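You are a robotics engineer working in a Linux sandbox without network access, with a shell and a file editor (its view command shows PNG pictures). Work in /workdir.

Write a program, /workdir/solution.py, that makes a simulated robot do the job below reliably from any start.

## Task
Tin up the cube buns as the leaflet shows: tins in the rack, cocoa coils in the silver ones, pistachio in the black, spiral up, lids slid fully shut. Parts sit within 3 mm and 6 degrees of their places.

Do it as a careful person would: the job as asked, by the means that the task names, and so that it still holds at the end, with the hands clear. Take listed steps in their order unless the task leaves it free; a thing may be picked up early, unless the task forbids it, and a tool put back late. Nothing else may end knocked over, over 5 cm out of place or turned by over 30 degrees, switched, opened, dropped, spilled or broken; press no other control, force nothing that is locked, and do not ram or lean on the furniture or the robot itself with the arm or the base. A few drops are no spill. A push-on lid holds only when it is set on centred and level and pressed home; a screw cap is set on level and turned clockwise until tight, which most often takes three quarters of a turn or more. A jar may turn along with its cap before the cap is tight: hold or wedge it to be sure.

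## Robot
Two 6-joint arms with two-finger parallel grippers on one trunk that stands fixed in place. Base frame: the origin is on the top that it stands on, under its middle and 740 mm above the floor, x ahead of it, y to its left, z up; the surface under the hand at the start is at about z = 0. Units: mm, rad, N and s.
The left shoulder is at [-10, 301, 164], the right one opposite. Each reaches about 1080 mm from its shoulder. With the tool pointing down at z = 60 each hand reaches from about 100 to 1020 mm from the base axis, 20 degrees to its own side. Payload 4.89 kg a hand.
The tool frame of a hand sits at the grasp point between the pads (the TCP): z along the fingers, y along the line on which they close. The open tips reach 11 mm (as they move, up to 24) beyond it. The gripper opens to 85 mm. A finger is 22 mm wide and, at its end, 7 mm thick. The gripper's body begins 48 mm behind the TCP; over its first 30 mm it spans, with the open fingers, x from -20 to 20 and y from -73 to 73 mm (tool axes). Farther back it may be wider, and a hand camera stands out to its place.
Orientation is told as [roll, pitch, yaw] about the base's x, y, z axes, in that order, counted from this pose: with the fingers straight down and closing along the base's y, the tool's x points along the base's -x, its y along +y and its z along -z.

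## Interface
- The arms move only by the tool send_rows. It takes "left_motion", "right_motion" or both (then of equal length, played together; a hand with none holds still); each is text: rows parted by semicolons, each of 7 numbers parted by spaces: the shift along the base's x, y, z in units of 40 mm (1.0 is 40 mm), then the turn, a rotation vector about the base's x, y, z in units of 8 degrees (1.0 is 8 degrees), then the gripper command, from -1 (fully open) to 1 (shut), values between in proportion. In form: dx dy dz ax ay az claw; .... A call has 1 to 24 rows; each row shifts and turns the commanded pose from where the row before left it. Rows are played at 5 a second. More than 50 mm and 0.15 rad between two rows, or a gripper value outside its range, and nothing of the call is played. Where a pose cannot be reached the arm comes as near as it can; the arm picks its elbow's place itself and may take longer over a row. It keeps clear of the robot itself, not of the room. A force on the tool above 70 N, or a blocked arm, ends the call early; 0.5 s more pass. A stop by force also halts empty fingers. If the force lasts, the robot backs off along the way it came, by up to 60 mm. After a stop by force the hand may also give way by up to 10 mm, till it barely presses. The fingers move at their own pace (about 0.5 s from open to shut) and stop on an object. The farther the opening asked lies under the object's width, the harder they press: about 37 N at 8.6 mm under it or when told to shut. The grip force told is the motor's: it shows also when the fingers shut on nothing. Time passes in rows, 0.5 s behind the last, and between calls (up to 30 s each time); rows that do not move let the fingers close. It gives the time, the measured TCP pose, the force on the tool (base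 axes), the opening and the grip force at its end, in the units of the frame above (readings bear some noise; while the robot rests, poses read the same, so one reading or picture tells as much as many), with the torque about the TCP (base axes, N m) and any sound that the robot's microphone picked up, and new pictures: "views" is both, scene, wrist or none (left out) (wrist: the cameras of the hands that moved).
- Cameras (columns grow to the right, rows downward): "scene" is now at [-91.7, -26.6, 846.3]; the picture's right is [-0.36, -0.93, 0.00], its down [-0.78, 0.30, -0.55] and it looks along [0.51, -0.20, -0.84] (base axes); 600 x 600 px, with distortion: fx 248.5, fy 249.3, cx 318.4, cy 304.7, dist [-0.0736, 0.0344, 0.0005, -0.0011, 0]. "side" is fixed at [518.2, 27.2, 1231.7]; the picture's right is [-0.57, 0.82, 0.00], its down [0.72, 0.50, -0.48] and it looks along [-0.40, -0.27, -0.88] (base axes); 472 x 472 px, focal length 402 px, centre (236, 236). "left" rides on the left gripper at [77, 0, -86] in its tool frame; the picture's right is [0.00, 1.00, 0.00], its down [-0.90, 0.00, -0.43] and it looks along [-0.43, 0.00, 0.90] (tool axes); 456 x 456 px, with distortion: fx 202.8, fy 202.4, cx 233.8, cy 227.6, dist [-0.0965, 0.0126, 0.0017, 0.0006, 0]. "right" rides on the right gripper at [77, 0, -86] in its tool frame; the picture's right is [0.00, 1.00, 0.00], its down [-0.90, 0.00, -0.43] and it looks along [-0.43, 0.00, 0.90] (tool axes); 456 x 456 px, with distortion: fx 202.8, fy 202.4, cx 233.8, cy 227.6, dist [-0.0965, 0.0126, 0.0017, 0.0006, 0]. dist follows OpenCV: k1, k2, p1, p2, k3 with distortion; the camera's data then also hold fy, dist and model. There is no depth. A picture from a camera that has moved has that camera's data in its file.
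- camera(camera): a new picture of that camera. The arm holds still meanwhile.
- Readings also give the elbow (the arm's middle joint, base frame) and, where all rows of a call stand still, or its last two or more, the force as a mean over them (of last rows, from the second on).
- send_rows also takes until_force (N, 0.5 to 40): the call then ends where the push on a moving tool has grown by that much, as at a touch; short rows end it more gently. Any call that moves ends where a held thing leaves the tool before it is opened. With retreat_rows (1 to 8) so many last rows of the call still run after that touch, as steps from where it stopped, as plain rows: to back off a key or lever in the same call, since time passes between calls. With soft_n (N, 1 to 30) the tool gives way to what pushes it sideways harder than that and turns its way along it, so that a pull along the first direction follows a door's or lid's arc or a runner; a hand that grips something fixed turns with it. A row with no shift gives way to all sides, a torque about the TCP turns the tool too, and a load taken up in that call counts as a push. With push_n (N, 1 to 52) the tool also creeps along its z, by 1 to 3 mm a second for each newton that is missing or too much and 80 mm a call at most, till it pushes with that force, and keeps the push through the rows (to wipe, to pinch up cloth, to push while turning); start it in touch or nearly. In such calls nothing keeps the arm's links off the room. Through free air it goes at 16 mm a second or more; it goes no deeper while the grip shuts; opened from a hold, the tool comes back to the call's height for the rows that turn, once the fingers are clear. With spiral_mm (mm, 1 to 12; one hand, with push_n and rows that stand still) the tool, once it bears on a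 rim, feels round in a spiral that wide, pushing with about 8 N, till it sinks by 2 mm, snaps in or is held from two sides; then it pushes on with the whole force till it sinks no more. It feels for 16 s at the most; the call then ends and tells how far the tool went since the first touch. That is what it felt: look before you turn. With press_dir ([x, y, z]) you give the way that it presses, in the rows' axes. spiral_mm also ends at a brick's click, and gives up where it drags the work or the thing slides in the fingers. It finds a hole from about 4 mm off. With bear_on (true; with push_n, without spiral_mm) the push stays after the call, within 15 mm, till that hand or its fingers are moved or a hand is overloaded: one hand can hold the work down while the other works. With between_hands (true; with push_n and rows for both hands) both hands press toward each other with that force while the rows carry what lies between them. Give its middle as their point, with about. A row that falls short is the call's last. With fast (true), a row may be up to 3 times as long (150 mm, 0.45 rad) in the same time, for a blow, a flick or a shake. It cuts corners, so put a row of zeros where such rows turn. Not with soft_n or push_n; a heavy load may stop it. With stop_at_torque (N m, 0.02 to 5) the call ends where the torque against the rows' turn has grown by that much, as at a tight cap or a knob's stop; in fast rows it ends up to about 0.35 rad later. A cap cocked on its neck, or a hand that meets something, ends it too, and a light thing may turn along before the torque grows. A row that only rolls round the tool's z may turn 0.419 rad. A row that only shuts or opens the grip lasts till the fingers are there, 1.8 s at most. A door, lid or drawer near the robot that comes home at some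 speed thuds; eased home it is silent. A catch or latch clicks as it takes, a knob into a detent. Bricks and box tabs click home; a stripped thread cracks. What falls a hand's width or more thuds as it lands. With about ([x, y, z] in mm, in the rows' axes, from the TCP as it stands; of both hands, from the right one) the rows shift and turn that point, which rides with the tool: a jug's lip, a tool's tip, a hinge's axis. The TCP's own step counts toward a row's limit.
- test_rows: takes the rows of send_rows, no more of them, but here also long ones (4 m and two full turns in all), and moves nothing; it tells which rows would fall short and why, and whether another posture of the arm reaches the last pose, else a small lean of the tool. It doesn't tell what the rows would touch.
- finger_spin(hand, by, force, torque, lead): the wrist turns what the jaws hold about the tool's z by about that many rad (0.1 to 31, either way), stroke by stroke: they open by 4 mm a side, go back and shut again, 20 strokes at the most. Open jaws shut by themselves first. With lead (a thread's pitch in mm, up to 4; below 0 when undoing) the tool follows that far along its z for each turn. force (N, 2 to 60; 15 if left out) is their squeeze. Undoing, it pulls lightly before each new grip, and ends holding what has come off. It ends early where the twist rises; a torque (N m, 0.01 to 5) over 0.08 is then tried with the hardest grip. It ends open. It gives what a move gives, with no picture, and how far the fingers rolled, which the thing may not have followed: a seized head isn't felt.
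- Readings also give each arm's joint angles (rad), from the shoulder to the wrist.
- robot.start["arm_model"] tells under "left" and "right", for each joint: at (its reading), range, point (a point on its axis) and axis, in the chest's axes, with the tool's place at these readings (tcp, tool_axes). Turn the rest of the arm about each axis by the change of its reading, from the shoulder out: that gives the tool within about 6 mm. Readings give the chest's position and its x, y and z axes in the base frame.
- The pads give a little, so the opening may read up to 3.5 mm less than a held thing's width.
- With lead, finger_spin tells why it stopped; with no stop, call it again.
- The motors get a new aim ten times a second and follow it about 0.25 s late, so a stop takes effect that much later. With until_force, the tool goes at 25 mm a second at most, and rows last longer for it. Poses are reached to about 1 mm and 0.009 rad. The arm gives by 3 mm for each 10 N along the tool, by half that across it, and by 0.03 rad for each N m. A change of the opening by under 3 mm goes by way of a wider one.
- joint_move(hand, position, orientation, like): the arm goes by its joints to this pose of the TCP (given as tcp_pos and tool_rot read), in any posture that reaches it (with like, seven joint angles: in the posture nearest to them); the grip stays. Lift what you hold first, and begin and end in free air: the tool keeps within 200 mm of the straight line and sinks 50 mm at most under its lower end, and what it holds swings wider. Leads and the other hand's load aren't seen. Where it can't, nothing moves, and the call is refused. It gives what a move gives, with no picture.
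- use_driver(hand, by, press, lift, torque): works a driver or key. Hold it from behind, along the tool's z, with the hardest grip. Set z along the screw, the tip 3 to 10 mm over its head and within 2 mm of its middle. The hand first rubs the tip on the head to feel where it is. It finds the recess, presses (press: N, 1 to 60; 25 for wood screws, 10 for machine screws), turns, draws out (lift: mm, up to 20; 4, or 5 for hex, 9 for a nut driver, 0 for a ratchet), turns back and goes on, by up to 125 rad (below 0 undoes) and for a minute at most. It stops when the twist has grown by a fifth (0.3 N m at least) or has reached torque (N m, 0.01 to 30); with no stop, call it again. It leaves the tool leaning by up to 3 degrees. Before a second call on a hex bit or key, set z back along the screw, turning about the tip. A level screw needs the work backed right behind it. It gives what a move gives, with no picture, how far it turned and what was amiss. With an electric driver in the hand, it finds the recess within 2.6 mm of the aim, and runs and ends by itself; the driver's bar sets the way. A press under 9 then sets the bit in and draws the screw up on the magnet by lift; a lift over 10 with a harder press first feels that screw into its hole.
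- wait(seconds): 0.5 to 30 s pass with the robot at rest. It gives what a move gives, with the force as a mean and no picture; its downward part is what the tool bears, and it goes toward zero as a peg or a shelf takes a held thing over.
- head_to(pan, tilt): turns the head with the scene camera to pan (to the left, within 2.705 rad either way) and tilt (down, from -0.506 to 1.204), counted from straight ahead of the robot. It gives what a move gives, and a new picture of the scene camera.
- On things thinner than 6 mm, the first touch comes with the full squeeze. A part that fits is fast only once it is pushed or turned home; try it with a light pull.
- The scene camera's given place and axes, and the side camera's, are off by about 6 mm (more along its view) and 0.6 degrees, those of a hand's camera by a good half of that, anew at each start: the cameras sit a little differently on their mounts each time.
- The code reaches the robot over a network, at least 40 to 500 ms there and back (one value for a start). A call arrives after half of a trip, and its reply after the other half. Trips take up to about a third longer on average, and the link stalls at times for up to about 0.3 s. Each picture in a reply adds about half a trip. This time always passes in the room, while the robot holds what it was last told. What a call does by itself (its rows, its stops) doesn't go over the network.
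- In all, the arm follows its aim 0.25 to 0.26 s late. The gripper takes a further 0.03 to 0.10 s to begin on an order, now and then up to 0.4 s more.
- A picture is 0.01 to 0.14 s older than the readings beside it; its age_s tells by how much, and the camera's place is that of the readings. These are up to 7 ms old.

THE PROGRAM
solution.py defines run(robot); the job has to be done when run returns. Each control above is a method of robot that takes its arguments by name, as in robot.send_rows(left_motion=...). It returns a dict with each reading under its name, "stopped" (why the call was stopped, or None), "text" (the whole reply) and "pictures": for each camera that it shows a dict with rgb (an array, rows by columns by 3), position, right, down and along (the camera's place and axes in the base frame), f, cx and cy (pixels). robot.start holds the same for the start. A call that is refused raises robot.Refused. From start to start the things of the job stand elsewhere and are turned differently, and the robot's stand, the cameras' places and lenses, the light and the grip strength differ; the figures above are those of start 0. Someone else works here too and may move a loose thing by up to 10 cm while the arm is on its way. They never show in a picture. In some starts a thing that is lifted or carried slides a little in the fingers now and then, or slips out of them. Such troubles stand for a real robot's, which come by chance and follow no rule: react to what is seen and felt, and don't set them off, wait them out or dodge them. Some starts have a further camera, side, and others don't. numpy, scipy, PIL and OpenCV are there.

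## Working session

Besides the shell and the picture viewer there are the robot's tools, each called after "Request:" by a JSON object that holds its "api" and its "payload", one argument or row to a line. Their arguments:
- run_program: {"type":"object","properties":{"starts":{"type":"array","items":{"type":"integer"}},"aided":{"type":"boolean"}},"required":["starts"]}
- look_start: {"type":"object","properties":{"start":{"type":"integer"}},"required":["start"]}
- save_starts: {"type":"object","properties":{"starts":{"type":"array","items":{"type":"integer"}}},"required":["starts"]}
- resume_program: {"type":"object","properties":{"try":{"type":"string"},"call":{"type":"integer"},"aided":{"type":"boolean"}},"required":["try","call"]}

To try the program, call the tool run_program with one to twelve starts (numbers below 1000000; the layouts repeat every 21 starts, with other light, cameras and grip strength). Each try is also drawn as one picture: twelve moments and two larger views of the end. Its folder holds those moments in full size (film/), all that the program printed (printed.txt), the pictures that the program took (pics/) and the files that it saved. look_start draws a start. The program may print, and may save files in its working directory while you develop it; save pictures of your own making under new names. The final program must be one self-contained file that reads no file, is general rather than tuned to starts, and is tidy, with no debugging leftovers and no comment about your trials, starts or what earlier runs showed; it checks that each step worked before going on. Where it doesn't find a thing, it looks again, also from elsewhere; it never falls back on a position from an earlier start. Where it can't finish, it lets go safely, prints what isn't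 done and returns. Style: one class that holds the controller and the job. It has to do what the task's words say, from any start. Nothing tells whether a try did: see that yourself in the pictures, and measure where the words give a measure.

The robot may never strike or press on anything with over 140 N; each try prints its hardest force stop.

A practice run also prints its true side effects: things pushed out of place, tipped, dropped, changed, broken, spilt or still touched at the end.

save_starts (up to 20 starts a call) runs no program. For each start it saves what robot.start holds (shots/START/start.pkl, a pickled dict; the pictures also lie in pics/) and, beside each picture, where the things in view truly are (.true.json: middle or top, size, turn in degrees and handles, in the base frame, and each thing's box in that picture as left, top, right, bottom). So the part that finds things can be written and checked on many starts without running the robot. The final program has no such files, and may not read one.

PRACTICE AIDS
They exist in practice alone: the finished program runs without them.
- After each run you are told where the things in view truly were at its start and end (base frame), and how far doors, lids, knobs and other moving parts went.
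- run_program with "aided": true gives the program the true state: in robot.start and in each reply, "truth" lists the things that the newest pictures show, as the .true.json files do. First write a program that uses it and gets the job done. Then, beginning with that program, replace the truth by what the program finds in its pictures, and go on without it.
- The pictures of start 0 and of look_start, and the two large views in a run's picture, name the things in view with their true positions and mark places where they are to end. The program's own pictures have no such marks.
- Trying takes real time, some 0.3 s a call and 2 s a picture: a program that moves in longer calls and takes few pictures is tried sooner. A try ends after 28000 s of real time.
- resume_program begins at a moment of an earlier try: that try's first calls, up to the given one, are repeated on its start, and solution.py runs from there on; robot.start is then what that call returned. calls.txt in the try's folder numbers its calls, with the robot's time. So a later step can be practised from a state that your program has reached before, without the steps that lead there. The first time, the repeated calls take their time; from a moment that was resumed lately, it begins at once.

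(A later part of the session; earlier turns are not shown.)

View /workdir/v.png

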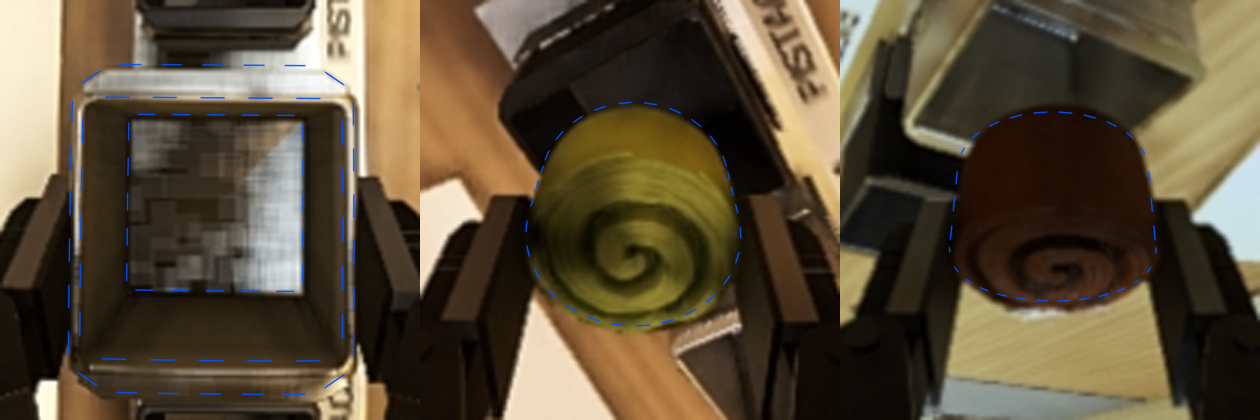

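```bash
cd /workdir; ls; wc -l buns.py; cat solution.py; sed -n 1,420p buns.py
```

```text
__pycache__
a.txt
aided.py
b.txt
buns.py
cal.pkl
cal0.npy
cal0r.npy
chaos.py
dev.py
devlib.py
dims.py
e1.py
e2.py
e3.py
e4.py
e5.py
ed.py
heldcoils.pkl
insp.pkl
job.py
lay1.png
lay2.png
layouts.py
lg.sh
lidholds.pkl
mkseek.py
mont.py
motion.py
off.py
old
pics
res.py
runs
seeks.pkl
shots
show.py
sight.py
solution.py
spiral_c.npy
spiral_p.npy
start0
t1.py
t10.py
t11.py
t12.py
t13.py
t14.py
t15.py
t16.py
t17.py
t18.py
t19.py
t2.py
t20.py
t21.py
t22.py
t23.py
t24.py
t25.py
t26.py
t27.py
t28.py
t29.py
t3.py
t30.py
t31.py
t32.py
t4.py
t5.py
t6.py
t7.py
t8.py
t9.py
tab.py
v.png
v2.png
v3.png
vis.py
1296 buns.py
import sys; sys.path.insert(0,'/workdir')
from chaos import Chaos
def run(robot):
    Chaos.MODE='tumble'; Chaos.PROB=0.6
    Chaos(robot).work()
"""Tin up the cube buns: four tins into the rack, a dough coil into each, and a lid slid onto each.

All things are found by fitting edge models to the pictures of the hand cameras, which are
calibrated on the rack first. Poses are 4 x 4 matrices in the base frame, in mm; angles are in degrees.
"""
from itertools import product
from types import SimpleNamespace as Record

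import cv2
import numpy as np
from scipy.ndimage import maximum_filter, maximum_filter1d, uniform_filter1d
from scipy.spatial.transform import Rotation


def at(x=0.0, y=0.0, z=0.0, yaw=0.0):
    c, s = np.cos(np.radians(yaw)), np.sin(np.radians(yaw))
    return np.array([[c, -s, 0, x], [s, c, 0, y], [0, 0, 1, z], [0, 0, 0, 1.0]])


def turned(x=0.0, y=0.0, z=0.0):
    pose = np.eye(4)
    pose[:3, :3] = cv2.Rodrigues(np.radians([x, y, z]).astype(float))[0]
    return pose


def at_height(pose, z):
    return at(z=z - pose[2, 3]) @ pose


def apply(pose, points):
    return np.asarray(points) @ pose[:3, :3].T + pose[:3, 3]


def inverse(pose):
    return np.linalg.inv(pose)


def size(vectors):
    return np.linalg.norm(vectors, axis=-1)


def wrap(angle, period=360.0):
    return (angle + period / 2) % period - period / 2


def split(pose):
    """Lean (a level rotation vector) and yaw of a pose."""
    x, y, z = pose[:3, 2]
    towards = np.arctan2(y, x)
    lean = np.degrees(np.arctan2(np.hypot(x, y), z)) * np.array([-np.sin(towards), np.cos(towards), 0])
    flat = turned(*-lean) @ pose
    return lean, np.degrees(np.arctan2(flat[1, 0], flat[0, 0]))


def tilt(pose):
    return np.degrees(np.arccos(np.clip(pose[2, 2], -1, 1)))


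def change(start, end):
    """Shift and rotation vector from one pose to another."""
    return end[:3, 3] - start[:3, 3], Rotation.from_matrix(end[:3, :3] @ start[:3, :3].T).as_rotvec(degrees=True)


def about(point, turn):
    return at(*point) @ turn @ at(*-np.asarray(point))


def corners(*boxes):
    return np.array([corner for box in boxes for corner in product(*zip(*box))], float)


def ring(z, *quadrant, x=0.0, y=0.0):
    """Closed level outline, mirrored from the corners of one quadrant."""
    half = list(quadrant) + [(-a, b) for a, b in quadrant[::-1]]
    return [(x + a, y + b, z) for a, b in half + [(-a, -b) for a, b in half] + half[:1]]


def pieces(step, *lines):
    """Middles and half lengths of the short pieces that make up some polylines."""
    found = []
    for line in map(np.array, lines):
        for a, b in zip(line, line[1:]):
            count = int(round(size(b - a) / step))
            found += [(a + (b - a) * (k + 0.5) / count, (b - a) / count / 2) for k in range(count)]
    return np.array(found).transpose(1, 0, 2)


def walls(inner, outer, low, high, x=0.0, y=0.0):
    sides = ((inner, outer), (-outer, -inner))
    return ([((x + a, y - outer, low), (x + b, y + outer, high)) for a, b in sides]
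            + [((x - outer, y + a, low), (x + outer, y + b, high)) for a, b in sides])


# The robot
HANDS = ("left", "right")
SIDE = {"left": 1, "right": -1}
DOWN = np.diag([-1.0, 1.0, -1.0, 1.0])
UP = np.array([0, 0, 1.0])
OPEN = 85.0
WRIST, WRIST_LINK, WRIST_OFFSET, WRIST_RADIUS = 242.0, 100.0, 133.0, 62.0
SHOULDER = [((-58, -58, 0), (58, 58, 230)), ((0, -60, 104), (205, 60, 226))]
SURVEY = ((270, 720, 30), (450, 600, 0), (450, 380, 0), (450, 130, 0), (430, -120, 0), (330, -330, 0), (210, -130, 0), (210, 110, 0))
RACK_VIEWS = ((-90, 40, 90), (90, 40, 90), (60, 9, 0), (-60, 9, 180), (0, -10, 40), (0, -10, 140))
ABOVE_ALL, NEAR_BASE = 310.0, 180.0

# The things. Sort 0 is silver or cocoa, sort 1 is black or pistachio; the slots take them in turn.
KINDS = ("tin", "coil", "lid")
SLOTS = [at(x, 9, 3) for x in (-132, -44, 44, 132)]
RIM, FLOOR, LID_FOOT, LID_START = 56.0, 4.0, 51.0, -49.0
POURING = 125.0
COIL_RADIUS, COIL_HEIGHT, COIL_SHOULDER, SPIRAL_PITCH, SPIRAL_HEIGHT = 21.2, 27.1, 4.2, 9.3, 26.4
MIDDLE = {"tin": (0, 0, 28), "coil": (0, 0, 13.5), "lid": (0, -4, 4), "rack": (0, 0, 12), "leaflet": (0, 0, 0)}
EDGES = {
    "tin": pieces(9, ring(56.1, (32, 20.3), (27, 27.7)), ring(56.1, (25.5, 23.5), (23.5, 25.5)), ring(5, (24.4, 24.4)),
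                  ring(1.5, (27.9, 25.5), (25.5, 27.9))),
    "tin's corners": pieces(9, *([(x, y, 3), (x, y, 51)] for x, y in product((-27.7, 27.7), repeat=2))),
    "lid": pieces(8, ring(6.8, (34.9, 29), y=-2.5), [(-34.9, 26.5, 6.8), (-34.9, 31.8, 9.2), (34.9, 31.8, 9.2), (34.9, 26.5, 6.8)],
                  *([(x, -31.5, 0), (x, 23, 0)] for x in (-34.8, 34.8)), [(-16, -28.5, 7.6), (16, -28.5, 7.6)],
                  *([(-16, y, 7), (-16, y, 24.7), (16, y, 24.7), (16, y, 7)] for y in (-31.2, -28.7))),
    "rack": pieces(14, ring(3.3, (179.5, 46.5)), *(ring(z, (a, b), (b, a), x=slot[0, 3], y=slot[1, 3]) for slot in SLOTS
                                                   for z, a, b in ((28.3, 31.1, 27), (3.3, 29.15, 26)))),
    "leaflet": pieces(25, ring(0, (210, 148.5), y=148.5)),
}
OPAQUE = {
    "tin": walls(25.8, 27.8, 1, 56) + [((-27, -27, 1), (27, 27, 4)), ((26, -22, 54), (32, 22, 56)), ((-32, -22, 54), (-26, 22, 56))],
    "coil": [((-19, -10, 0), (19, 10, 26)), ((-10, -19, 0), (10, 19, 26)), ((-15, -15, 0), (15, 15, 26))],
    "lid": [((-35, -31.5, 5), (35, 27, 6.8)), ((-16, -31.5, 5), (16, -28.5, 25)),
            ((33, -31.5, 0), (35, 23, 6)), ((-35, -31.5, 0), (-33, 23, 6))],
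    "rack": [box for slot in SLOTS for box in walls(29.2, 31.1, 3, 28, *slot[:2, 3])],
}
BULK = {
    "tin": [((-32, -28, 0), (32, 28, 56))],
    "coil": [((-21, -9, 0), (21, 9, 27)), ((-9, -21, 0), (9, 21, 27)), ((-16, -16, 0), (16, 16, 27))],
    "lid": [((-35, -31.5, 0), (35, 31.5, 9)), ((-16, -31.5, 0), (16, -28.5, 25))],
    "rack": [((-180, -47, 0), (180, 47, 3)), ((-164, -23, 0), (164, 41, 29))],
    "leaflet": [((-210, 0, -150), (210, 297, 0))],
    "pole": [((-50, -48, 0), (48, 48, 55)), ((-110, -27, 92), (73, 27, 112)), ((-60, -25, 0), (15, 25, 500))],
    "base": [((-72, -45, 0), (72, 45, 60)), ((-45, -72, 0), (45, 72, 60)), ((-56, -56, 0), (56, 56, 230))],
}
# The ways in which a thing can lie, the usual one first, each with the turns about the vertical to try.
RESTS = {
    "tin": [(at(), np.arange(0, 180, 7.5)), (turned(x=180), np.arange(0, 180, 7.5)),
            (turned(x=90), np.arange(0, 360, 7.5)), (turned(y=86), np.arange(0, 360, 7.5))],
    "coil": [(at(), [0]), (turned(x=90), np.arange(0, 180, 12))],
    "lid": [(at(), np.arange(0, 360, 7.5)), (turned(x=194), np.arange(0, 360, 7.5)), (turned(x=90), np.arange(0, 360, 7.5))],
    "rack": [(at(), np.arange(-120, -60, 1.5))],
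    "leaflet": [(turned(x=63.1), np.arange(-110, -70, 1.0))],
}

# Fitting: the spread allowed along and about three axes, and the score of a believable fit.
FIXED = (0, 0, 0, 0, 0, 0)
SLIDING = (20, 20, 0, 0, 0, 20)
SHIFTING = (20, 20, 20, 0, 0, 0)
LEVEL = (20, 20, 20, 0, 0, 20)
FREE = (20, 20, 10, 10, 10, 20)
SLIPPING = (6, 1, 6, 0, 0, 0)
SWINGING = (6, 1, 6, 0, 8, 0.5)
MOUNT_PLAY = (3, 3, 6, 0.4, 0.4, 0.4)
GOOD = 0.62
CELL = 2.5


def edges(kind, pose, eye):
    """Edge pieces, in its own frame, of a thing seen from a point."""
    if kind == "tin" and tilt(pose) > 30:
        return np.concatenate([EDGES["tin"], EDGES["tin's corners"]], axis=1)
    if kind != "coil":
        return EDGES[kind]
    eye = apply(inverse(pose), eye)
    spread = np.arccos(min(1, COIL_RADIUS / (size(eye[:2]) + 1e-6)))
    angle = np.arctan2(eye[1], eye[0]) + np.r_[spread, -spread, (np.arange(24) + 0.5) * np.pi / 12]
    flanks, out = np.split(np.stack([np.cos(angle), np.sin(angle), 0 * angle], 1), [2])
    found = [(flank * COIL_RADIUS + UP * z, UP * 3.2) for flank in flanks for z in (7, 13.5, 20) if spread > 0.9]
    for sign, z in ((-1, COIL_SHOULDER), (1, COIL_HEIGHT - COIL_SHOULDER)):
        rise = -np.arctan((out @ eye - COIL_RADIUS) / (eye[2] - z + 1e-6))[:, None]
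        middle = out * (COIL_RADIUS - COIL_SHOULDER * (1 - np.cos(rise))) + UP * (z + COIL_SHOULDER * np.sin(rise))
        keep = sign * rise[:, 0] > 0
        found += zip(middle[keep], 2.7 * np.cross(UP, out)[keep])
    return np.array(found).transpose(1, 0, 2)


def grounded(kind, pose):
    """The pose, raised or lowered till the thing touches the table."""
    return pose if kind == "leaflet" else at(z=-apply(pose, corners(*BULK[kind]))[:, 2].min()) @ pose


def centre(thing):
    return apply(thing.pose, MIDDLE[thing.kind])


def tip_reach(gap):
    return np.interp(gap, [0, 15, 34, 43, 56, 70, 85], [24, 24.6, 23.1, 22.3, 19.9, 16, 10.9])


def finger_boxes(gap):
    """What hides the view of a hand's camera, in the tool frame."""
    tip = tip_reach(gap)
    return [((-22, -75, -75), (22, 75, -54))] + [
        np.sort([(-wide, side * (gap / 2 + inner), tip - far), (wide, side * (gap / 2 + outer), tip - near)], axis=0)
        for side in (-1, 1) for near, far, wide, inner, outer in ((-1, 38, 11.5, 0.5, 9), (20, 55, 13, 6, 19), (48, 75, 19, 4, 34))]


def hand_points(gap):
    """Points on the outside of the fingers, the gripper and its camera, in the tool frame."""
    tip = tip_reach(gap)
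    fingers = [(x * wide, y * (gap / 2 + thick), tip - back) for x in (-1, 0, 1) for y in (-1, 1)
               for back, wide, thick in ((0, 11, 0), (0, 11, 8), (18, 11, 10), (34, 11, 17), (46, 18, 31), (70, 20, 33))]
    body = [(x, y, z) for x, y, _ in ring(0, (42, 17), (17, 42))[1:] for z in (-75, -130, -190)]
    return np.r_[fingers, body, corners(((60, -25, -115), (100, 25, -72)))]


class Baker:
    """Moves the arms, finds the things and does the job. A step that fails raises RuntimeError."""

    def __init__(self, robot):
        self.robot = robot
        self.read = robot.start
        chest = np.array(robot.start["chest position"][:2])
        self.base = {hand: chest + robot.start["arm_model"][hand]["point"][0][:2] for hand in HANDS}
        self.aim = {hand: self.tool(hand) for hand in HANDS}
        self.gap = {hand: OPEN for hand in HANDS}
        self.parked = {hand: False for hand in HANDS}
        self.rig = {hand: inverse(self.frame(robot.start["pictures"][hand])) @ self.tool(hand) for hand in HANDS}
        self.mount = {hand: at() for hand in HANDS}
        self.sharpness = {hand: 0.55 for hand in HANDS}
        self.hand = HANDS[0]
        self.things = [Record(kind="pole", pose=at(), slot=None)] + [Record(kind="base", pose=at(*self.base[h]), slot=None) for h in HANDS]
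        self.rack = None
        self.rack_score = 0.45
        self.rack_lost = False
        self.askew = set()
        self.searches = dict.fromkeys(KINDS, 0)
        self.spots = []
        self.spoiled = []
        self.safe_x = 400.0

    # ---------------------------------------------------------------- Moving

    def tool(self, hand):
        pose = at(*self.read[hand + "_tcp_pos"])
        pose[:3, :3] = Rotation.from_euler("xyz", self.read[hand + "_tool_rot"]).as_matrix()
        return pose @ DOWN

    def width(self):
        return self.read[self.hand + "_gripper_width"]

    def bearing(self, hand, pose):
        """Direction of the arm and distance of its wrist from its base."""
        x, y = apply(pose, (0, 0, -WRIST))[:2] - self.base[hand]
        radius = np.hypot(x, y)
        return np.degrees(np.arctan2(y, x) + SIDE[hand] * np.arcsin(min(1, WRIST_OFFSET / radius))), radius

    def roll(self, hand, pose):
        return wrap(split(pose @ DOWN)[1] - self.bearing(hand, pose)[0])

    def posed(self, place, lean=(0, 0, 0), roll=0.0):
        pose = at(*place) @ turned(*lean)
        return pose @ at(yaw=self.bearing(self.hand, pose @ DOWN)[0] + roll) @ DOWN

    def rows(self, path, step, turn):
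        rows, claw = [], 1 - 2 * self.gap[self.hand] / OPEN
        for start, end in zip([self.aim[self.hand]] + path, path):
            shift, spin = change(start, end)
            count = int(max(1, np.ceil(size(shift) / step), np.ceil(size(spin) / turn)))
            rows += [" ".join(f"{value:.5f}" for value in (*shift / count / 40, *spin / count / 8, claw))] * count
        return rows

    def follow(self, *path, gap=None, step=48.0, rest=0, **guard):
        """Move the working hand through the poses; returns why the move ended early, if it did."""
        hand, path = self.hand, list(path) or [self.aim[self.hand]]
        if gap is not None:
            self.gap[hand] = float(np.clip(gap, 0, OPEN))
        rows = self.rows(path + path[-1:] * rest, step, 8.3)
        self.parked[hand] = False
        for first in range(0, len(rows), 24):
            self.read = self.robot.send_rows(**{hand + "_motion": ";".join(rows[first:first + 24])}, **guard)
            why = self.read["stopped"] or next((key for key in self.read if "out of reach" in key), None)
            if why or "push_n" in guard:
                self.aim[hand] = self.tool(hand)
                return why
        shift, spin = change(path[-1], self.tool(hand))
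        trust = 1.0 if size(shift) > 12 else 0.25
        self.aim[hand] = at(*shift * trust) @ about(path[-1][:3, 3], turned(*spin * trust)) @ path[-1]
        return "the hand fell short" if size(shift) > 12 else None

    def go(self, *path, **how):
        why = self.follow(*path, **how)
        if why:
            raise RuntimeError(why)

    def shift(self, x=0.0, y=0.0, z=0.0, **how):
        return self.follow(at(x, y, z) @ self.aim[self.hand], **how)

    def settle(self, *path, within=0.8):
        """Bring the measured pose, not just the aim, to the end of a path; a touch ends it."""
        why = self.follow(*path, until_force=7)
        for _ in range(4):
            miss = change(self.tool(self.hand), path[-1])[0]
            if why or size(miss) < within:
                break
            why = self.shift(*0.7 * miss, until_force=7)
        return why

    def ascent(self, pose, height):
        """Poses from a pose up to a height: straight up, but outward where the arm would meet its own base."""
        rise, out = max(0, height - pose[2, 3]), pose[:2, 3] - self.base[self.hand]
        extra = min(NEAR_BASE - size(out), rise - 30)
        return [at(z=30) @ pose, at(*out / size(out) * extra, rise) @ pose] if extra > 0 else [at(z=rise) @ pose]

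    def rise(self, height):
        return self.follow(*self.ascent(self.aim[self.hand], height))

    def track(self, start, end):
        """Way-points in the plane that bend round the arms' bases and the camera's pole."""
        along = np.linspace(0, size(end - start), int(size(end - start) / 10) + 2)
        points = np.linspace(start, end, len(along))
        for middle, radius in [(self.base[h], 300 if h == self.hand else 220) for h in HANDS] + [(np.zeros(2), 190)]:
            far = size(points - middle) + 1e-6
            wanted = np.minimum(radius, np.minimum(far[0] + along, far[-1] + along[-1] - along))
            points = middle + (points - middle) * (np.maximum(far, wanted) / far)[:, None]
        return points

    def route(self, goal, height, start=None):
        """Poses up to the height, across in front of the leaflets and down to the goal; higher where a load tilts."""
        hand = self.hand
        start = self.aim[hand] if start is None else start
        path, descent = self.ascent(start, height), self.ascent(goal, height)[::-1]
        shift, turn = change(path[-1], descent[0])
        if size(shift) > 130 or size(turn) > 20:
            a, b = (at(x=min(0, self.safe_x - pose[0, 3]) * (pose[2, 3] < ABOVE_ALL - 10)) @ pose for pose in (path[-1], descent[0]))
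            path.append(a)
            points = self.track(a[:2, 3], b[:2, 3])
            along = np.r_[0, np.cumsum(size(np.diff(points, axis=0)) + 1e-6)]
            leans, rolls = [split(pose @ DOWN)[0] for pose in (a, b)], [self.roll(hand, pose) for pose in (a, b)]
            swing = np.hypot(rolls[1] - rolls[0] + self.bearing(hand, b)[0] - self.bearing(hand, a)[0], size(leans[1] - leans[0]))
            for t in np.linspace(0, 1, int(max(along[-1] / 44, swing / 7.5)) + 2)[1:]:
                place = [np.interp(t * along[-1], along, points[:, k]) for k in (0, 1)] + [a[2, 3] + t * (b[2, 3] - a[2, 3])]
                pose = self.posed(place, leans[0] + t * (leans[1] - leans[0]), rolls[0] + t * (rolls[1] - rolls[0]))
                dip = min(tilt(pose @ inverse(a)), tilt(pose @ inverse(b)), 45)
                path.append(at(z=dip) @ pose)
        path += descent + [goal]
        return [pose for pose, before in zip(path, [start] + path) if not np.allclose(pose, before, atol=1e-3)] or [goal]

    def travel(self, goal, height=0.0, **how):
        """Go to a pose in free air; where the arm cuts a bend short, go on from there."""
        for skipped in range(4):
            why = self.follow(*self.route(goal, height)[skipped:] or [goal], **how)
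            if not why or self.read["stopped"]:
                break
        if why:
            raise RuntimeError(why)

    def reachable(self, goal, height=0.0):
        """Whether the robot says that it can get to a pose, with some play there and at the height over it."""
        *between, top = self.ascent(goal, height)
        path = self.route(top, height)
        path = [path[i] for i in np.unique(np.linspace(0, len(path) - 1, 15).round().astype(int))]
        above, below = ([at(x, y, z) @ pose for x, y in ((8, 0), (0, 8), (-8, 0), (0, -8))] for pose, z in ((top, 4), (goal, -4)))
        path += above + between + below
        try:
            return "fall short" not in self.robot.test_rows(**{self.hand + "_motion": ";".join(self.rows(path, 4000, 180))})["text"]
        except self.robot.Refused:
            return False

    def swung(self, angle):
        return self.posed((*self.base[self.hand] + 380 * at(yaw=SIDE[self.hand] * angle)[:2, 0], ABOVE_ALL + 20))

    def use(self, hand):
        """Swing the other arm round to the back and this one to the front."""
        self.hand = other = HANDS[hand == "left"]
        if not self.parked[other]:
            x, y = self.aim[other][:2, 3] - self.base[other]
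            angle = np.clip(np.degrees(np.arctan2(SIDE[other] * y, x)), -40, 146)
            self.travel(self.swung(angle), 110, gap=OPEN)
            self.go(*map(self.swung, np.linspace(angle, 146, int((146 - angle) / 7) + 2)[1:]))
            self.parked[other] = True
        self.hand = hand
        if self.parked[hand]:
            self.go(*map(self.swung, np.linspace(146, 0, 22)[1:]))

    # ---------------------------------------------------------------- Seeing

    def frame(self, picture):
        frame = at(*picture["position"])
        frame[:3, :3] = Rotation.from_matrix(np.transpose([picture[axis] for axis in ("right", "down", "along")])).as_matrix()
        return frame

    def look(self):
        """A view from the working hand's camera."""
        picture = self.robot.camera(camera=self.hand)["pictures"][self.hand]
        frame, image = self.frame(picture), cv2.GaussianBlur(np.ascontiguousarray(picture["rgb"]), (0, 0), 0.6)
        shoulder = at(*self.base[self.hand], yaw=np.degrees(self.read[self.hand + "_joint angles"][0]) - 90 * SIDE[self.hand])
        view = Record(hand=self.hand, frame=frame, tool=frame @ self.rig[self.hand], image=image, fingers=finger_boxes(self.width()),
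                      shoulder=shoulder,
                      focal=np.array([picture["f"], picture["fy"]]), centre=np.array([picture["cx"], picture["cy"]]),
                      dist=picture["dist"], table=np.median(image[:240:4, ::4], (0, 1)) + 4,
                      clear=np.pad(np.ones(np.subtract(image.shape[:2], 10), np.uint8), 5))
        for box in view.fingers:
            cv2.fillConvexPoly(view.clear, cv2.convexHull(self.pixels(view, apply(view.tool, corners(box))).round().astype(np.int32)), 0)
        return view

    def camera(self, view):
        return view.frame @ self.mount[view.hand]

    def eye(self, view):
        return self.camera(view)[:3, 3]

    def pixels(self, view, points):
        local = apply(inverse(self.camera(view)).astype(points.dtype), points)
        x, y = (np.clip(local[..., k] / np.maximum(local[..., 2], 1), -3, 3) for k in (0, 1))
        k1, k2, p1, p2 = map(float, view.dist[:4])
        square = np.minimum(x * x + y * y, 3)
        scale = 1 + square * (k1 + square * k2) + 2 * (p1 * y + p2 * x)
        return np.stack([x * scale + p2 * square, y * scale + p1 * square], -1) * view.focal + view.centre

    def sample(self, picture, pixels):
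        flat = pixels.reshape(-1, pixels.shape[-2], 2).astype(np.float32)
        return cv2.remap(picture, flat, None, cv2.INTER_LINEAR).reshape(pixels.shape[:-1] + picture.shape[2:])

    def unhidden(self, eye, points, pose, boxes):
```

```bash
cd /workdir; sed -n 420,860p buns.py
```

```text
    def unhidden(self, eye, points, pose, boxes):
        """Which points can be seen from the eye past the boxes of a thing in this pose."""
        back, boxes = inverse(pose), np.reshape(boxes, (-1, 2, 3))
        start = apply(back, points)[:, None]
        ray = apply(back, eye) - start + 1e-9
        a, b = (boxes[:, 0] + 0.3 - start) / ray, (boxes[:, 1] - 0.3 - start) / ray
        return ~(np.maximum(np.minimum(a, b).max(-1), 0) < np.minimum(np.maximum(a, b).min(-1), 1)).any(1)

    def shows(self, view, points, thing):
        """Which of a thing's points a view shows."""
        pixels = self.pixels(view, points)
        keep = ((pixels > 5) & (pixels < np.subtract(view.image.shape[1::-1], 6))).all(1)
        near = [t for t in self.things if t is not thing and t.kind in OPAQUE
                and size((t.pose - thing.pose)[:2, 3]) < (220 if "rack" in (t.kind, thing.kind) else 110)]
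        if thing.kind in OPAQUE and thing.kind != "coil":
            near.append(thing)
        for pose, boxes in [(view.tool, view.fingers), (view.shoulder, SHOULDER)] + [(t.pose, OPAQUE[t.kind]) for t in near]:
            if keep.any():
                keep[keep] = self.unhidden(self.eye(view), points[keep], pose, boxes)
        return keep

    def visible(self, thing, view):
        """The edge pieces of a thing that a view shows, in the base frame."""
        middle, half = edges(thing.kind, thing.pose, self.eye(view))
        middle, half = apply(thing.pose, middle), half @ thing.pose[:3, :3].T
        keep = self.shows(view, middle, thing) & (size(self.pixels(view, middle + half) - self.pixels(view, middle - half)) > 1.5)
        return middle[keep], half[keep]

    def contrasts(self, view, middle, half, reach, by_hue):
        """Offsets and strengths of the picture's edges across some edge pieces, and the pixels that they move for each mm."""
        line = self.pixels(view, middle[:, None] + half[:, None] * np.linspace(-0.8, 0.8, 5)[:, None])
        across = (line[:, -1] - line[:, 0])[:, ::-1] * (1, -1)
        across /= size(across)[:, None]
        slope = np.einsum("nij,nj->ni", self.pixels(view, middle[:, None] + np.eye(3)) - line[:, 2:3], across)
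        count = int(reach * size(slope).max() / 0.7) + 7
        steps = np.arange(-count, count + 1) * 0.7
        colour = self.sample(view.image, line[:, :, None] + across[:, None, None] * steps[:, None]).mean(1, dtype=np.float32)
        rise, around = np.gradient(colour, 0.7, axis=1), uniform_filter1d(colour, 7, axis=1) + 1
        if by_hue:
            rise = 1.7 * rise - around * ((rise * around).sum(2) / size(around) ** 2)[..., None]
        rise = size(rise)
        floor = 0.05 * (size(around) + 30) + 0.25 * maximum_filter1d(rise, 9, axis=1)
        left, here, right = rise[:, :-2], rise[:, 1:-1], rise[:, 2:]
        strength = ((here > left) & (here >= right)) * here ** 2 / (here ** 2 + floor[:, 1:-1] ** 2)
        offset = steps[1:-1] + 0.35 * (right - left) / np.maximum(2 * here - left - right, 1e-6)
        best = np.argsort(-strength * np.exp(-(steps[1:-1] / steps[-1]) ** 2), axis=1)[:, :7]
        return np.take_along_axis(offset, best, 1), np.take_along_axis(strength, best, 1), slope

    def fit(self, group, views, play, reach=3.0, axes=at(), mount_play=FIXED):
        """Move a group of things as a whole till its edges lie on those in the views; returns how well they do.

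        The edges may be off by the reach at first. With some play in the mounts, the cameras are calibrated too."""
        spread, total = np.array(play + mount_play * 2, float), np.zeros(18)
        for width in np.geomspace(reach, 1.0, 3):
            pivot = at(*centre(group[0]) - axes[:3, 3]) @ axes
            rows = []
            for view in views:
                middle, half = np.concatenate([self.visible(thing, view) for thing in group], axis=1)
                if len(middle) > 3:
                    offset, strength, slope = self.contrasts(view, middle, half, 2 * width, group[0].kind == "coil")
                    effect = np.zeros((len(middle), 3, 6))
                    for column, frame, sign in ((0, pivot, 1), (1 + HANDS.index(view.hand), self.camera(view), -1)):
                        local = sign * slope @ frame[:3, :3]
                        effect[:, column] = np.c_[local, np.radians(np.cross(apply(inverse(frame), middle), local))]
                    rows.append((offset, strength, size(slope), effect.reshape(-1, 18) * spread,
                                 np.full(len(middle), self.sharpness[view.hand])))
            if not rows:
                return 0.0
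            offset, strength, scale, effect, usual = map(np.concatenate, zip(*rows))
            step = np.zeros(18)
            for share in np.geomspace(0.7, 0.2, 8):
                blur = np.hypot(0.6, scale * width * share)
                match = strength * np.exp(-0.5 * ((offset - (effect @ step)[:, None]) / blur[:, None]) ** 2)
                weight = match.sum(1) / (match.sum(1) + 0.2) / (2 * blur) ** 2
                target = (match * offset).sum(1) / (match.sum(1) + 1e-9)
                step = np.linalg.solve(effect.T * weight @ effect + np.eye(18), effect.T @ (weight * target) - total)
            total += step
            move, *mounts = (at(*twist[:3]) @ turned(*twist[3:]) for twist in (step * spread).reshape(3, 6))
            for thing in group:
                thing.pose = pivot @ move @ inverse(pivot) @ thing.pose
            for hand, mount in zip(HANDS, mounts):
                self.mount[hand] = self.mount[hand] @ mount
        return match.max(1).sum() / (usual.sum() + 3)

    def fit_best(self, part, guesses, views, play, doubt, **how):
        """Fit a part from each guess and keep the result that is best when the doubt about its pose is counted."""
        results = []
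        for part.pose in guesses:
            results.append((self.fit([part], views, play, **how), part.pose))
        score, part.pose = max(results, key=lambda result: result[0] - doubt(result[1]))
        return score

    def spiral(self, pose, view, span=6):
        """How clearly a view shows a spiral on top of a coil in this pose, and how far off its middle is."""
        x, y = np.mgrid[-16:16.1:0.5, -16:16.1:0.5]
        wave = (np.exp(1j * (2 * np.pi * np.hypot(x, y) / SPIRAL_PITCH + np.arctan2(y, x))) * (np.hypot(x, y) < 16)).astype(np.complex64)
        x, y = np.mgrid[-16 - span:16.1 + span:0.5, -16 - span:16.1 + span:0.5]
        pixels = self.pixels(view, apply(pose, np.dstack([x, y, 0 * x + SPIRAL_HEIGHT])))
        top = np.log(self.sample(view.image, pixels).sum(2, dtype=np.float32) + 20)
        top = np.clip(top - cv2.GaussianBlur(top, (0, 0), 7), -0.3, 0.3)
        real, imaginary, power = (cv2.matchTemplate(a, b.copy(), cv2.TM_CCORR)
                                  for a, b in ((top, wave.real), (top, wave.imag), (top * top + 0.001, abs(wave))))
        match = np.dstack([real, imaginary]) / np.sqrt(power * abs(wave).sum() / 2)[..., None]
        match = cv2.resize(match, None, fx=5, fy=5, interpolation=cv2.INTER_CUBIC) @ (1, 1j)
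        peak = np.unravel_index(abs(match).argmax(), match.shape)
        eccentric = 0.45 * np.exp(1j * (np.angle(match[peak]) - 0.45))
        return abs(match[peak]), np.array(peak) / 10 - 0.2 - span - (eccentric.real, eccentric.imag)

    def spirals(self, coil, pose, views):
        """The spiral's clearness and offset in each view that faces the coil's top."""
        top = apply(pose, [(0, 0, SPIRAL_HEIGHT)])
        return [self.spiral(pose, view) for view in views
                if (self.eye(view) - top[0]) @ pose[:3, 2] > 0.25 * size(self.eye(view) - top[0]) and self.shows(view, top, coil)[0]]

    def orient(self, coil, views):
        """Turn a coil's pose so that its top is where the views show the spiral, or away from a plain end."""
        ends = [coil.pose, coil.pose @ about(MIDDLE["coil"], turned(x=180))]
        seen = [self.spirals(coil, pose, views) for pose in ends]
        end = int(np.argmax([max([clear for clear, _ in found], default=0.45) for found in seen]))
        coil.pose = ends[end]
        offsets = [offset for clear, offset in seen[end] if clear > 0.55]
        if offsets:
            x, y = np.degrees(np.mean(offsets, 0) / (SPIRAL_HEIGHT - MIDDLE["coil"][2]))
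            coil.pose = coil.pose @ about(MIDDLE["coil"], turned(-y, x))

    def locate(self, part, views):
        """Fit a loose part freely; it is taken to be level, or on the table, where that fits about as well."""
        self.fit([part], views, FREE, 4)
        if part.kind == "coil":
            self.orient(part, views)
        level = about(centre(part), turned(*-split(part.pose)[0])) @ part.pose
        nearly_level = tilt(part.pose) < (7 if part.kind == "coil" else 10)
        options = [] if nearly_level and part.kind == "coil" else [(part.pose, SHIFTING, 0)]
        if nearly_level:
            options += [(level, LEVEL, 0.05)] + [(at_height(level, 0), SLIDING, 0.12)] * int(abs(level[2, 3]) < 4)
        results = []
        for part.pose, play, favour in options:
            results.append((self.fit([part], views, play, 2), favour, part.pose))
        score, _, part.pose = max(results, key=lambda result: result[0] + result[1])
        return score

    def believable(self, part):
        """The score that a part's fit has to reach; pistachio dough stands out little from wood."""
        return GOOD * (0.8 if (part.kind, part.sort) == ("coil", 1) else 1)

    def tint(self, part, views):
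        """The colour of a part's top against that of the table, as logarithms of red, green and blue."""
        spread, z = (4.0, RIM + 1) if part.kind == "tin" else (2.0, 20)
        points = apply(part.pose, [(x * spread, y * spread, z) for x, y in product(range(-5, 6), repeat=2)])
        colours = [np.log((self.sample(view.image, self.pixels(view, points)) + 4.0) / view.table)[self.shows(view, points, part)]
                   for view in views]
        return np.median(np.concatenate(colours + [np.zeros((1, 3))]), axis=0)

    def level_edges(self, views, z, low, shape):
        """Directions of the edges that the views agree on in a level plane, as doubled angles, and how well it was seen."""
        grid = np.dstack([*(np.indices(shape) * CELL + low[:, None, None]), np.full(shape, z)]).astype(np.float32)
        field, count = np.zeros(shape + (2,), np.float32), np.full(shape, 0.25, np.float32)
        for view in views:
            eye = self.eye(view)
            span = 1.45 * (eye[2] - z)
            box = tuple(slice(*np.clip((eye[k] - low[k] + (-span, span)) / CELL, 0, shape[k]).astype(int)) for k in (0, 1))
            if min(grid[box].shape[:2]) > 3:
                pixels = self.pixels(view, grid[box])
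                flat = self.sample(view.image, pixels).astype(np.float32)
                a, b = (cv2.Sobel(flat, -1, k, 1 - k, scale=0.125) for k in (0, 1))
                aa, bb, ab, light = (np.einsum("ijk,ijk->ij", *pair) for pair in ((a, a), (b, b), (a, b), (flat, flat)))
                weight = self.sample(view.clear, pixels) * np.clip(2.5 - 2.5 * size(grid[box][..., :2] - eye[:2]) / span, 0, 1)
                field[box] += np.dstack([bb - aa, -2 * ab]) * (weight / (aa + bb + (0.06 * (np.sqrt(light) + 30)) ** 2))[..., None]
                count[box] += weight
        return cv2.GaussianBlur(field / count[..., None], (0, 0), 0.7).transpose(2, 0, 1).copy(), count

    def candidates(self, kind, rests, views, low, high, count):
        """For each way to lie, the poses between two corners in which a thing's top edges fit the views best."""
        margin = 90 if kind in ("rack", "leaflet") else 25
        low, inner = np.array(low, float), (np.subtract(high, low) / CELL).astype(int)
        planes, found = {}, []
        for rest, yaws in rests:
            eye = (0.1, 0.1, 900)
            middle, half = edges(kind, rest, eye)
            middle, half = apply(rest, middle), half @ rest[:3, :3].T
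            keep = self.unhidden(eye, middle, rest, OPAQUE.get(kind, []) * (kind != "coil"))
            keep &= (abs(half[:, 2]) < 0.5 * size(half)) & (middle[:, 2] < 150)
            middle, half, levels = middle[keep], half[keep], (middle[keep, 2] / 4).round() * 4
            for z in set(levels) - set(planes):
                planes[z] = self.level_edges(views, z, low - margin * CELL, tuple(inner + 2 * margin))[0]
            best, turn = np.full(inner, -1, np.float32), np.zeros(inner)
            for yaw in yaws:
                score = np.zeros(inner, np.float32)
                cells = (apply(at(yaw=yaw), middle)[:, :2] / CELL).round().astype(int) + margin
                for (i, j), z, angle in zip(cells, levels, 2 * (np.arctan2(half[:, 1], half[:, 0]) + np.radians(yaw))):
                    for plane, share in zip(planes[z], (np.cos(angle), np.sin(angle))):
                        cv2.scaleAdd(plane[i:i + inner[0], j:j + inner[1]], share / len(middle), score, score)
                turn[score > best] = yaw
                best = np.maximum(best, score)
            peaks = sorted(map(tuple, np.argwhere((best == maximum_filter(best, 15)) & (best > 0.1))), key=lambda peak: -best[peak])
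            poses = (at(*low + np.multiply(peak, CELL), yaw=turn[peak]) @ rest for peak in peaks[:40])
            found += [pose for pose in poses if kind not in KINDS or self.vacant(kind, pose)][:count]
        return found

    # ---------------------------------------------------------------- Knowing where things are

    def parts(self, kind):
        return [thing for thing in self.things if thing.kind == kind]

    def filling(self, kind, slot):
        return next((part for part in self.parts(kind) if part.slot == slot), None)

    def forget(self, part):
        self.things = [thing for thing in self.things if thing is not part]

    def room(self, points, skip=()):
        """Distances from the points to the nearest thing but those skipped; negative inside one."""
        boxes = [(t.pose, *box) for t in self.things if not any(t is s for s in skip) for box in BULK[t.kind]]
        poses, low, high = map(np.array, zip(*boxes))
        local = (np.asarray(points) - poses[:, None, :3, 3]) @ poses[:, :3, :3]
        out = np.maximum(low[:, None] - local, local - high[:, None])
        return (size(np.maximum(out, 0)) + np.minimum(out.max(2), 0)).min(0)

    def vacant(self, kind, pose):
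        """Whether a part could lie like this without being inside something known."""
        return self.room(apply(pose, 0.7 * corners(*BULK[kind]) + 0.3 * np.array(MIDDLE[kind]))).min() > 0 \
            and self.room([apply(pose, MIDDLE[kind])])[0] > 0

    def nearest(self, views, point, count=6):
        return sorted(views, key=lambda view: size((self.eye(view) - point)[:2]))[:count]

    def look_from(self, poses, height=0.0, count=None):
        """Views from those of the poses that the working hand can get to."""
        views = []
        for pose in poses:
            if len(views) != count and np.isfinite(self.strain(self.hand, pose, OPEN, (), 12)) and self.reachable(pose, height):
                self.travel(pose, height, gap=OPEN)
                views.append(self.look())
        return views

    def look_round(self, point, height, offsets, count):
        """Views with a point at these offsets from the hand, which is turned as little as need be."""
        roll = self.roll(self.hand, self.aim[self.hand])
        rolls = sorted((roll, 0, 60, -60, 130, -130), key=lambda other: abs(other - roll))
        turns = [self.aim[self.hand]] if tilt(self.aim[self.hand] @ DOWN) < 20 else []
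        poses = []
        for turn, (x, y) in product(turns + [self.posed((*point[:2], height), roll=roll) for roll in rolls], offsets):
            ahead = at(*point[:2], height, split(turn @ DOWN)[1]) @ at(x, y)
            poses.append(at(*ahead[:3, 3] - turn[:3, 3]) @ turn)
        return self.look_from(poses, min(height, 140), count)

    def survey(self, hand, shift=0.0):
        self.use(hand)
        return self.look_from([at(x - shift, SIDE[hand] * (y - shift), ABOVE_ALL, SIDE[hand] * yaw) @ DOWN for x, y, yaw in SURVEY], ABOVE_ALL)

    def find_leaflets(self, views):
        """Leaflets stand at the back, at this station and the next ones; low moves keep in front of them."""
        found = [Record(kind="leaflet", pose=pose, slot=None)
                 for pose in self.candidates("leaflet", RESTS["leaflet"], views, (380, -1100), (640, 1100), 20)]
        scores = [self.fit([leaflet], self.nearest(views, centre(leaflet), 8), SLIDING, 16) for leaflet in found]
        for score, leaflet in sorted(zip(scores, found), key=lambda pair: -pair[0]):
            if score > GOOD and all(size(centre(leaflet) - centre(other)) > 400 for other in self.parts("leaflet")):
                self.things.append(leaflet)
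        if self.parts("leaflet"):
            self.safe_x = min(440, *(apply(t.pose, (x, 0, 0))[0] - 30 for t in self.parts("leaflet") for x in (-210, 210)))

    def assembly(self):
        return [self.rack] + [thing for thing in self.things if thing.slot is not None]

    def move_rack(self, pose):
        move = pose @ inverse(self.rack.pose)
        for thing in self.assembly():
            thing.pose = move @ thing.pose

    def find_rack(self, views):
        """Search the views for the rack and what is in it; returns whether it was found."""
        results = []
        for pose in self.candidates("rack", RESTS["rack"], views, (40, -560), (450, 560), 4):
            if not self.rack:
                self.rack = Record(kind="rack", pose=pose, slot=None)
                self.things.append(self.rack)
            self.move_rack(pose)
            results.append((self.fit(self.assembly(), self.nearest(views, centre(self.rack)), SLIDING, 6), self.rack.pose))
        score, pose = max(results, key=lambda result: result[0], default=(0, None))
        if results:
            self.move_rack(pose)
        return score > 0.5

    def follow_rack(self, views, within=0.0):
        """Update the rack's place if it has shifted by more than so much; returns whether it is still about there."""
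        if sum(len(self.visible(thing, view)[0]) for thing in self.assembly() for view in views) < 40:
            return True
        before = self.rack.pose
        score = self.fit(self.assembly(), views, (3, 3, 0, 0, 0, 1), 4)
        if score < self.rack_score or max(size(((self.rack.pose - before) @ slot)[:3, 3]) for slot in SLOTS) < within:
            self.move_rack(before)
        self.rack_lost = score < self.rack_score
        return not self.rack_lost

    def look_at_rack(self, count=None):
        return self.look_from([self.rack.pose @ at(x, y, 140, yaw) @ DOWN for x, y, yaw in RACK_VIEWS], 140, count)

    def regain_rack(self):
        """Find the rack anew; if it had not moved after all, ask less of its looks from now on."""
        before = self.rack.pose
        if not self.find_rack(self.survey(self.hand)):
            self.move_rack(before)
        self.follow_rack(self.look_at_rack(3))
        if size(change(before, self.rack.pose)[0]) < 3:
            self.rack_score *= 0.8
        self.rack_lost = False

    def find_spots(self, views):
        """Bare places on the table where a part can be put down."""
        low = np.array([60.0, -520.0])
        field, seen = self.level_edges(views, 0, low, (160, 416))
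        clutter = cv2.dilate(cv2.blur(np.hypot(*field), (5, 5)) + (seen < 1), cv2.getStructuringElement(cv2.MORPH_ELLIPSE, (45, 45)))
        for cell in sorted(product(range(24, 140, 6), range(24, 396, 6)), key=lambda cell: clutter[cell]):
            spot = low + np.multiply(cell, CELL)
            if clutter[cell] < 0.25 and all(size(spot - other) > 70 for other in self.spots):
                self.spots.append(spot)

    def discover(self, kind, views, low, high, rests, guesses=()):
        """Add the missing parts of a kind that the views show between two corners or near some guessed poses."""
        found = []
        for pose in self.candidates(kind, rests, views, low, high, 9 - len(self.parts(kind))) + list(guesses):
            part = Record(kind=kind, pose=pose, slot=None, sort=None)
            near = self.nearest(views, centre(part))
            part.score = self.locate(part, near)
            part.evidence = (part.score - 0.5) * sum(len(self.visible(part, view)[0]) for view in near)
            red, green, blue = self.tint(part, near)
            part.light = (red + green + blue) / 3
            if kind == "coil":
                part.sort = int(green > red)
            if part.score > self.believable(part) and (kind != "coil" or 0.12 < green - red and blue < green or -0.6 < green - red < -0.22):
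                found.append(part)
        found = [part for part in found if not any(other.evidence > part.evidence and self.overlap(part, other) for other in found)]
        new, missing = [], [sort for sort in (0, 1) for _ in range(2 - sum(part.sort == sort for part in self.parts(kind)))]
        for part in sorted(found, key=lambda part: -part.score):
            others = self.parts(kind)
            if len(others) < 4 and not any(self.overlap(part, other) for other in others) \
                    and (part.sort is None or sum(other.sort == part.sort for other in others) < 2):
                self.things.append(part)
                new.append(part)
        if kind == "tin":
            for sort, tin in zip(missing, sorted(new, key=lambda tin: -tin.light)):
                tin.sort = sort if len(new) == len(missing) else int(tin.light < -1.1)

    def overlap(self, part, other):
        return size((centre(part) - centre(other)) * (1, 1, 0.5)) < 28

    def rests(self, kind, *heights):
        return [(at(z=z) @ grounded(kind, about(MIDDLE[kind], turn)), yaws) for z in heights for turn, yaws in RESTS[kind]]

    def rack_guesses(self, kind, point):
        """Poses in which a tin or a lid that fell near a point may lie in or on its slot."""
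        guesses = []
        for slot in self.open_slots(kind):
            seat = self.seat(kind, slot)
            if size(seat[:2, 3] - point[:2]) < 110 and kind == "tin":
                guesses += [seat, seat @ at(z=25)]
            elif size(seat[:2, 3] - point[:2]) < 110 and kind == "lid":
                guesses += [seat @ at(0, y, z) for y, z in product(range(0, 60, 6), (0, 5))]
        return guesses

    def seek(self, kind, point):
        """Look for a part that isn't where it was: nearby first, then on and in the rack, then all over the table."""
        def missing():
            return len(self.parts(kind)) + len(self.askew) * (kind == "coil") < 4

        self.read = self.robot.wait(seconds=1)
        views = self.look_round(point, 180, ((0, 0), (120, 0), (50, 100), (50, -100)), 4)
        if not self.follow_rack(views, 1):
            self.regain_rack()
        self.discover(kind, views, point[:2] - 220, point[:2] + 220, self.rests(kind, 2), self.rack_guesses(kind, point))
        tins = sorted((tin for tin in self.parts("tin") if tin.slot is not None), key=lambda tin: size(centre(tin) - point))
        for tin in tins if kind == "coil" else ():
            if missing() and tin.slot not in self.askew and not self.filling("lid", tin.slot):
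                self.bed(tin.slot)
        if missing():
            self.discover(kind, views, point[:2] - 150, point[:2] + 150, self.rests(kind, 12, 28, 42, 58))
        for hand in (self.hand, HANDS[self.hand == "left"]):
            if missing():
                self.discover(kind, self.survey(hand, 50), (-60, -850), (680, 850), self.rests(kind, 2))

    def explore(self):
        """Find the rack, calibrate the cameras on it, and find everything else."""
        far, close = [], []
        for hand in HANDS:
            far += self.survey(hand)
            self.find_leaflets(far)
            if not close and not self.find_rack(far):
                far += self.survey(hand, 50)
                if not self.find_rack(far):
                    raise RuntimeError("the rack was not found")
            close += self.look_at_rack()
            for reach in (7, 2):
                self.fit([self.rack], far + close, SLIDING, reach, mount_play=MOUNT_PLAY)
            self.sharpness[hand] *= np.clip(self.fit([self.rack], [v for v in far + close if v.hand == hand], FIXED, 1), 0.6, 1.3)
        for kind in KINDS:
            self.discover(kind, far, (-60, -850), (680, 850), self.rests(kind, 2 * (kind == "coil"))[:1])
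        self.find_spots(far)
        self.spots += [centre(part)[:2] for kind in KINDS for part in self.parts(kind) if abs(part.pose[2, 3]) < 1]

    # ---------------------------------------------------------------- Planning

    def grips(self, part):
        """Ways to hold an upright part: the tool's pose on it, the openings round it and a cost."""
        if part.kind == "tin":
            holds = [(0, 32, (0, 180), 70, 56, 0), (0, 34, (90, 270), 76, 64, 70), (-27, 36, (0, 180), 16, 2, 60), (27, 36, (0, 180), 16, 2, 60)]
        elif part.kind == "coil":
            holds = [(0, 17, range(0, 360, 30), 58, 42, 0)]
        else:
            holds = [(-30, 9.5, (0, 180), 18, 3, 0), (0, 1.5, (90, 270), 80, 70, 50)]
        grips = []
        for (y, tips, yaws, wide, width, cost), lean in product(holds, (0, -15, 15, -30, 30, -45, 45, -60, 60)):
            sine, cosine, tip = np.sin(np.radians(lean)), np.cos(np.radians(lean)), tip_reach(width)
            extra = abs(lean) * (part.kind == "coil")
            z = tips - extra / 6 + tip * cosine + 11 * abs(sine)
            grips += [Record(pose=at(0, y, z, yaw) @ at(x=0.6 * tip * sine) @ DOWN @ turned(y=lean), wide=wide, width=width, play=2.5,
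                             cost=cost + abs(lean) + extra + 60 * (abs(lean) > 45)) for yaw in yaws if width > 2 or abs(lean) < 40]
        return grips

    def strain(self, hand, pose, gap, skip, least=0.0):
        """Cost of a tool pose by reach, wrist roll and room; infinite where it won't do."""
        (bearing, radius), roll = self.bearing(hand, pose), abs(self.roll(hand, pose))
        if not 150 < radius < 905 or roll > 168:
            return np.inf
        across = at(yaw=bearing)[:3, 1]
        link = np.cross(pose[:3, 2], across)
        wrist = apply(pose, (0, 0, -WRIST))
        joint = wrist - WRIST_LINK * link / size(link)
        points = np.r_[apply(pose, hand_points(gap)), [wrist, joint, joint + SIDE[hand] * WRIST_OFFSET * across]]
        bulge = np.r_[np.zeros(len(points) - 3), [WRIST_RADIUS] * 3]
        room = (self.room(points, skip) - bulge).min()
        if room < least or (points[:, 2] - 1.6 * bulge).min() < 1:
            return np.inf
        failures = sum(h == hand and size((old - pose)[:2, 3]) < 20 and abs(old - pose)[:3, :3].max() < 0.2 for h, old in self.spoiled)
        return (max(0, 290 - radius) / 3 + max(0, radius - 840) / 3 + max(0, roll - 110) / 4 + roll / 40
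                + 4 * max(0, 8 - room) + 0.6 * max(0, 30 - room) + 40 * failures)

    def seat(self, kind, slot):
        """Pose in which a part arrives at a slot."""
        if kind == "tin":
            return self.rack.pose @ SLOTS[slot]
        return self.filling("tin", slot).pose @ (at(z=RIM - 15) if kind == "coil" else at(0, LID_START, LID_FOOT))
```

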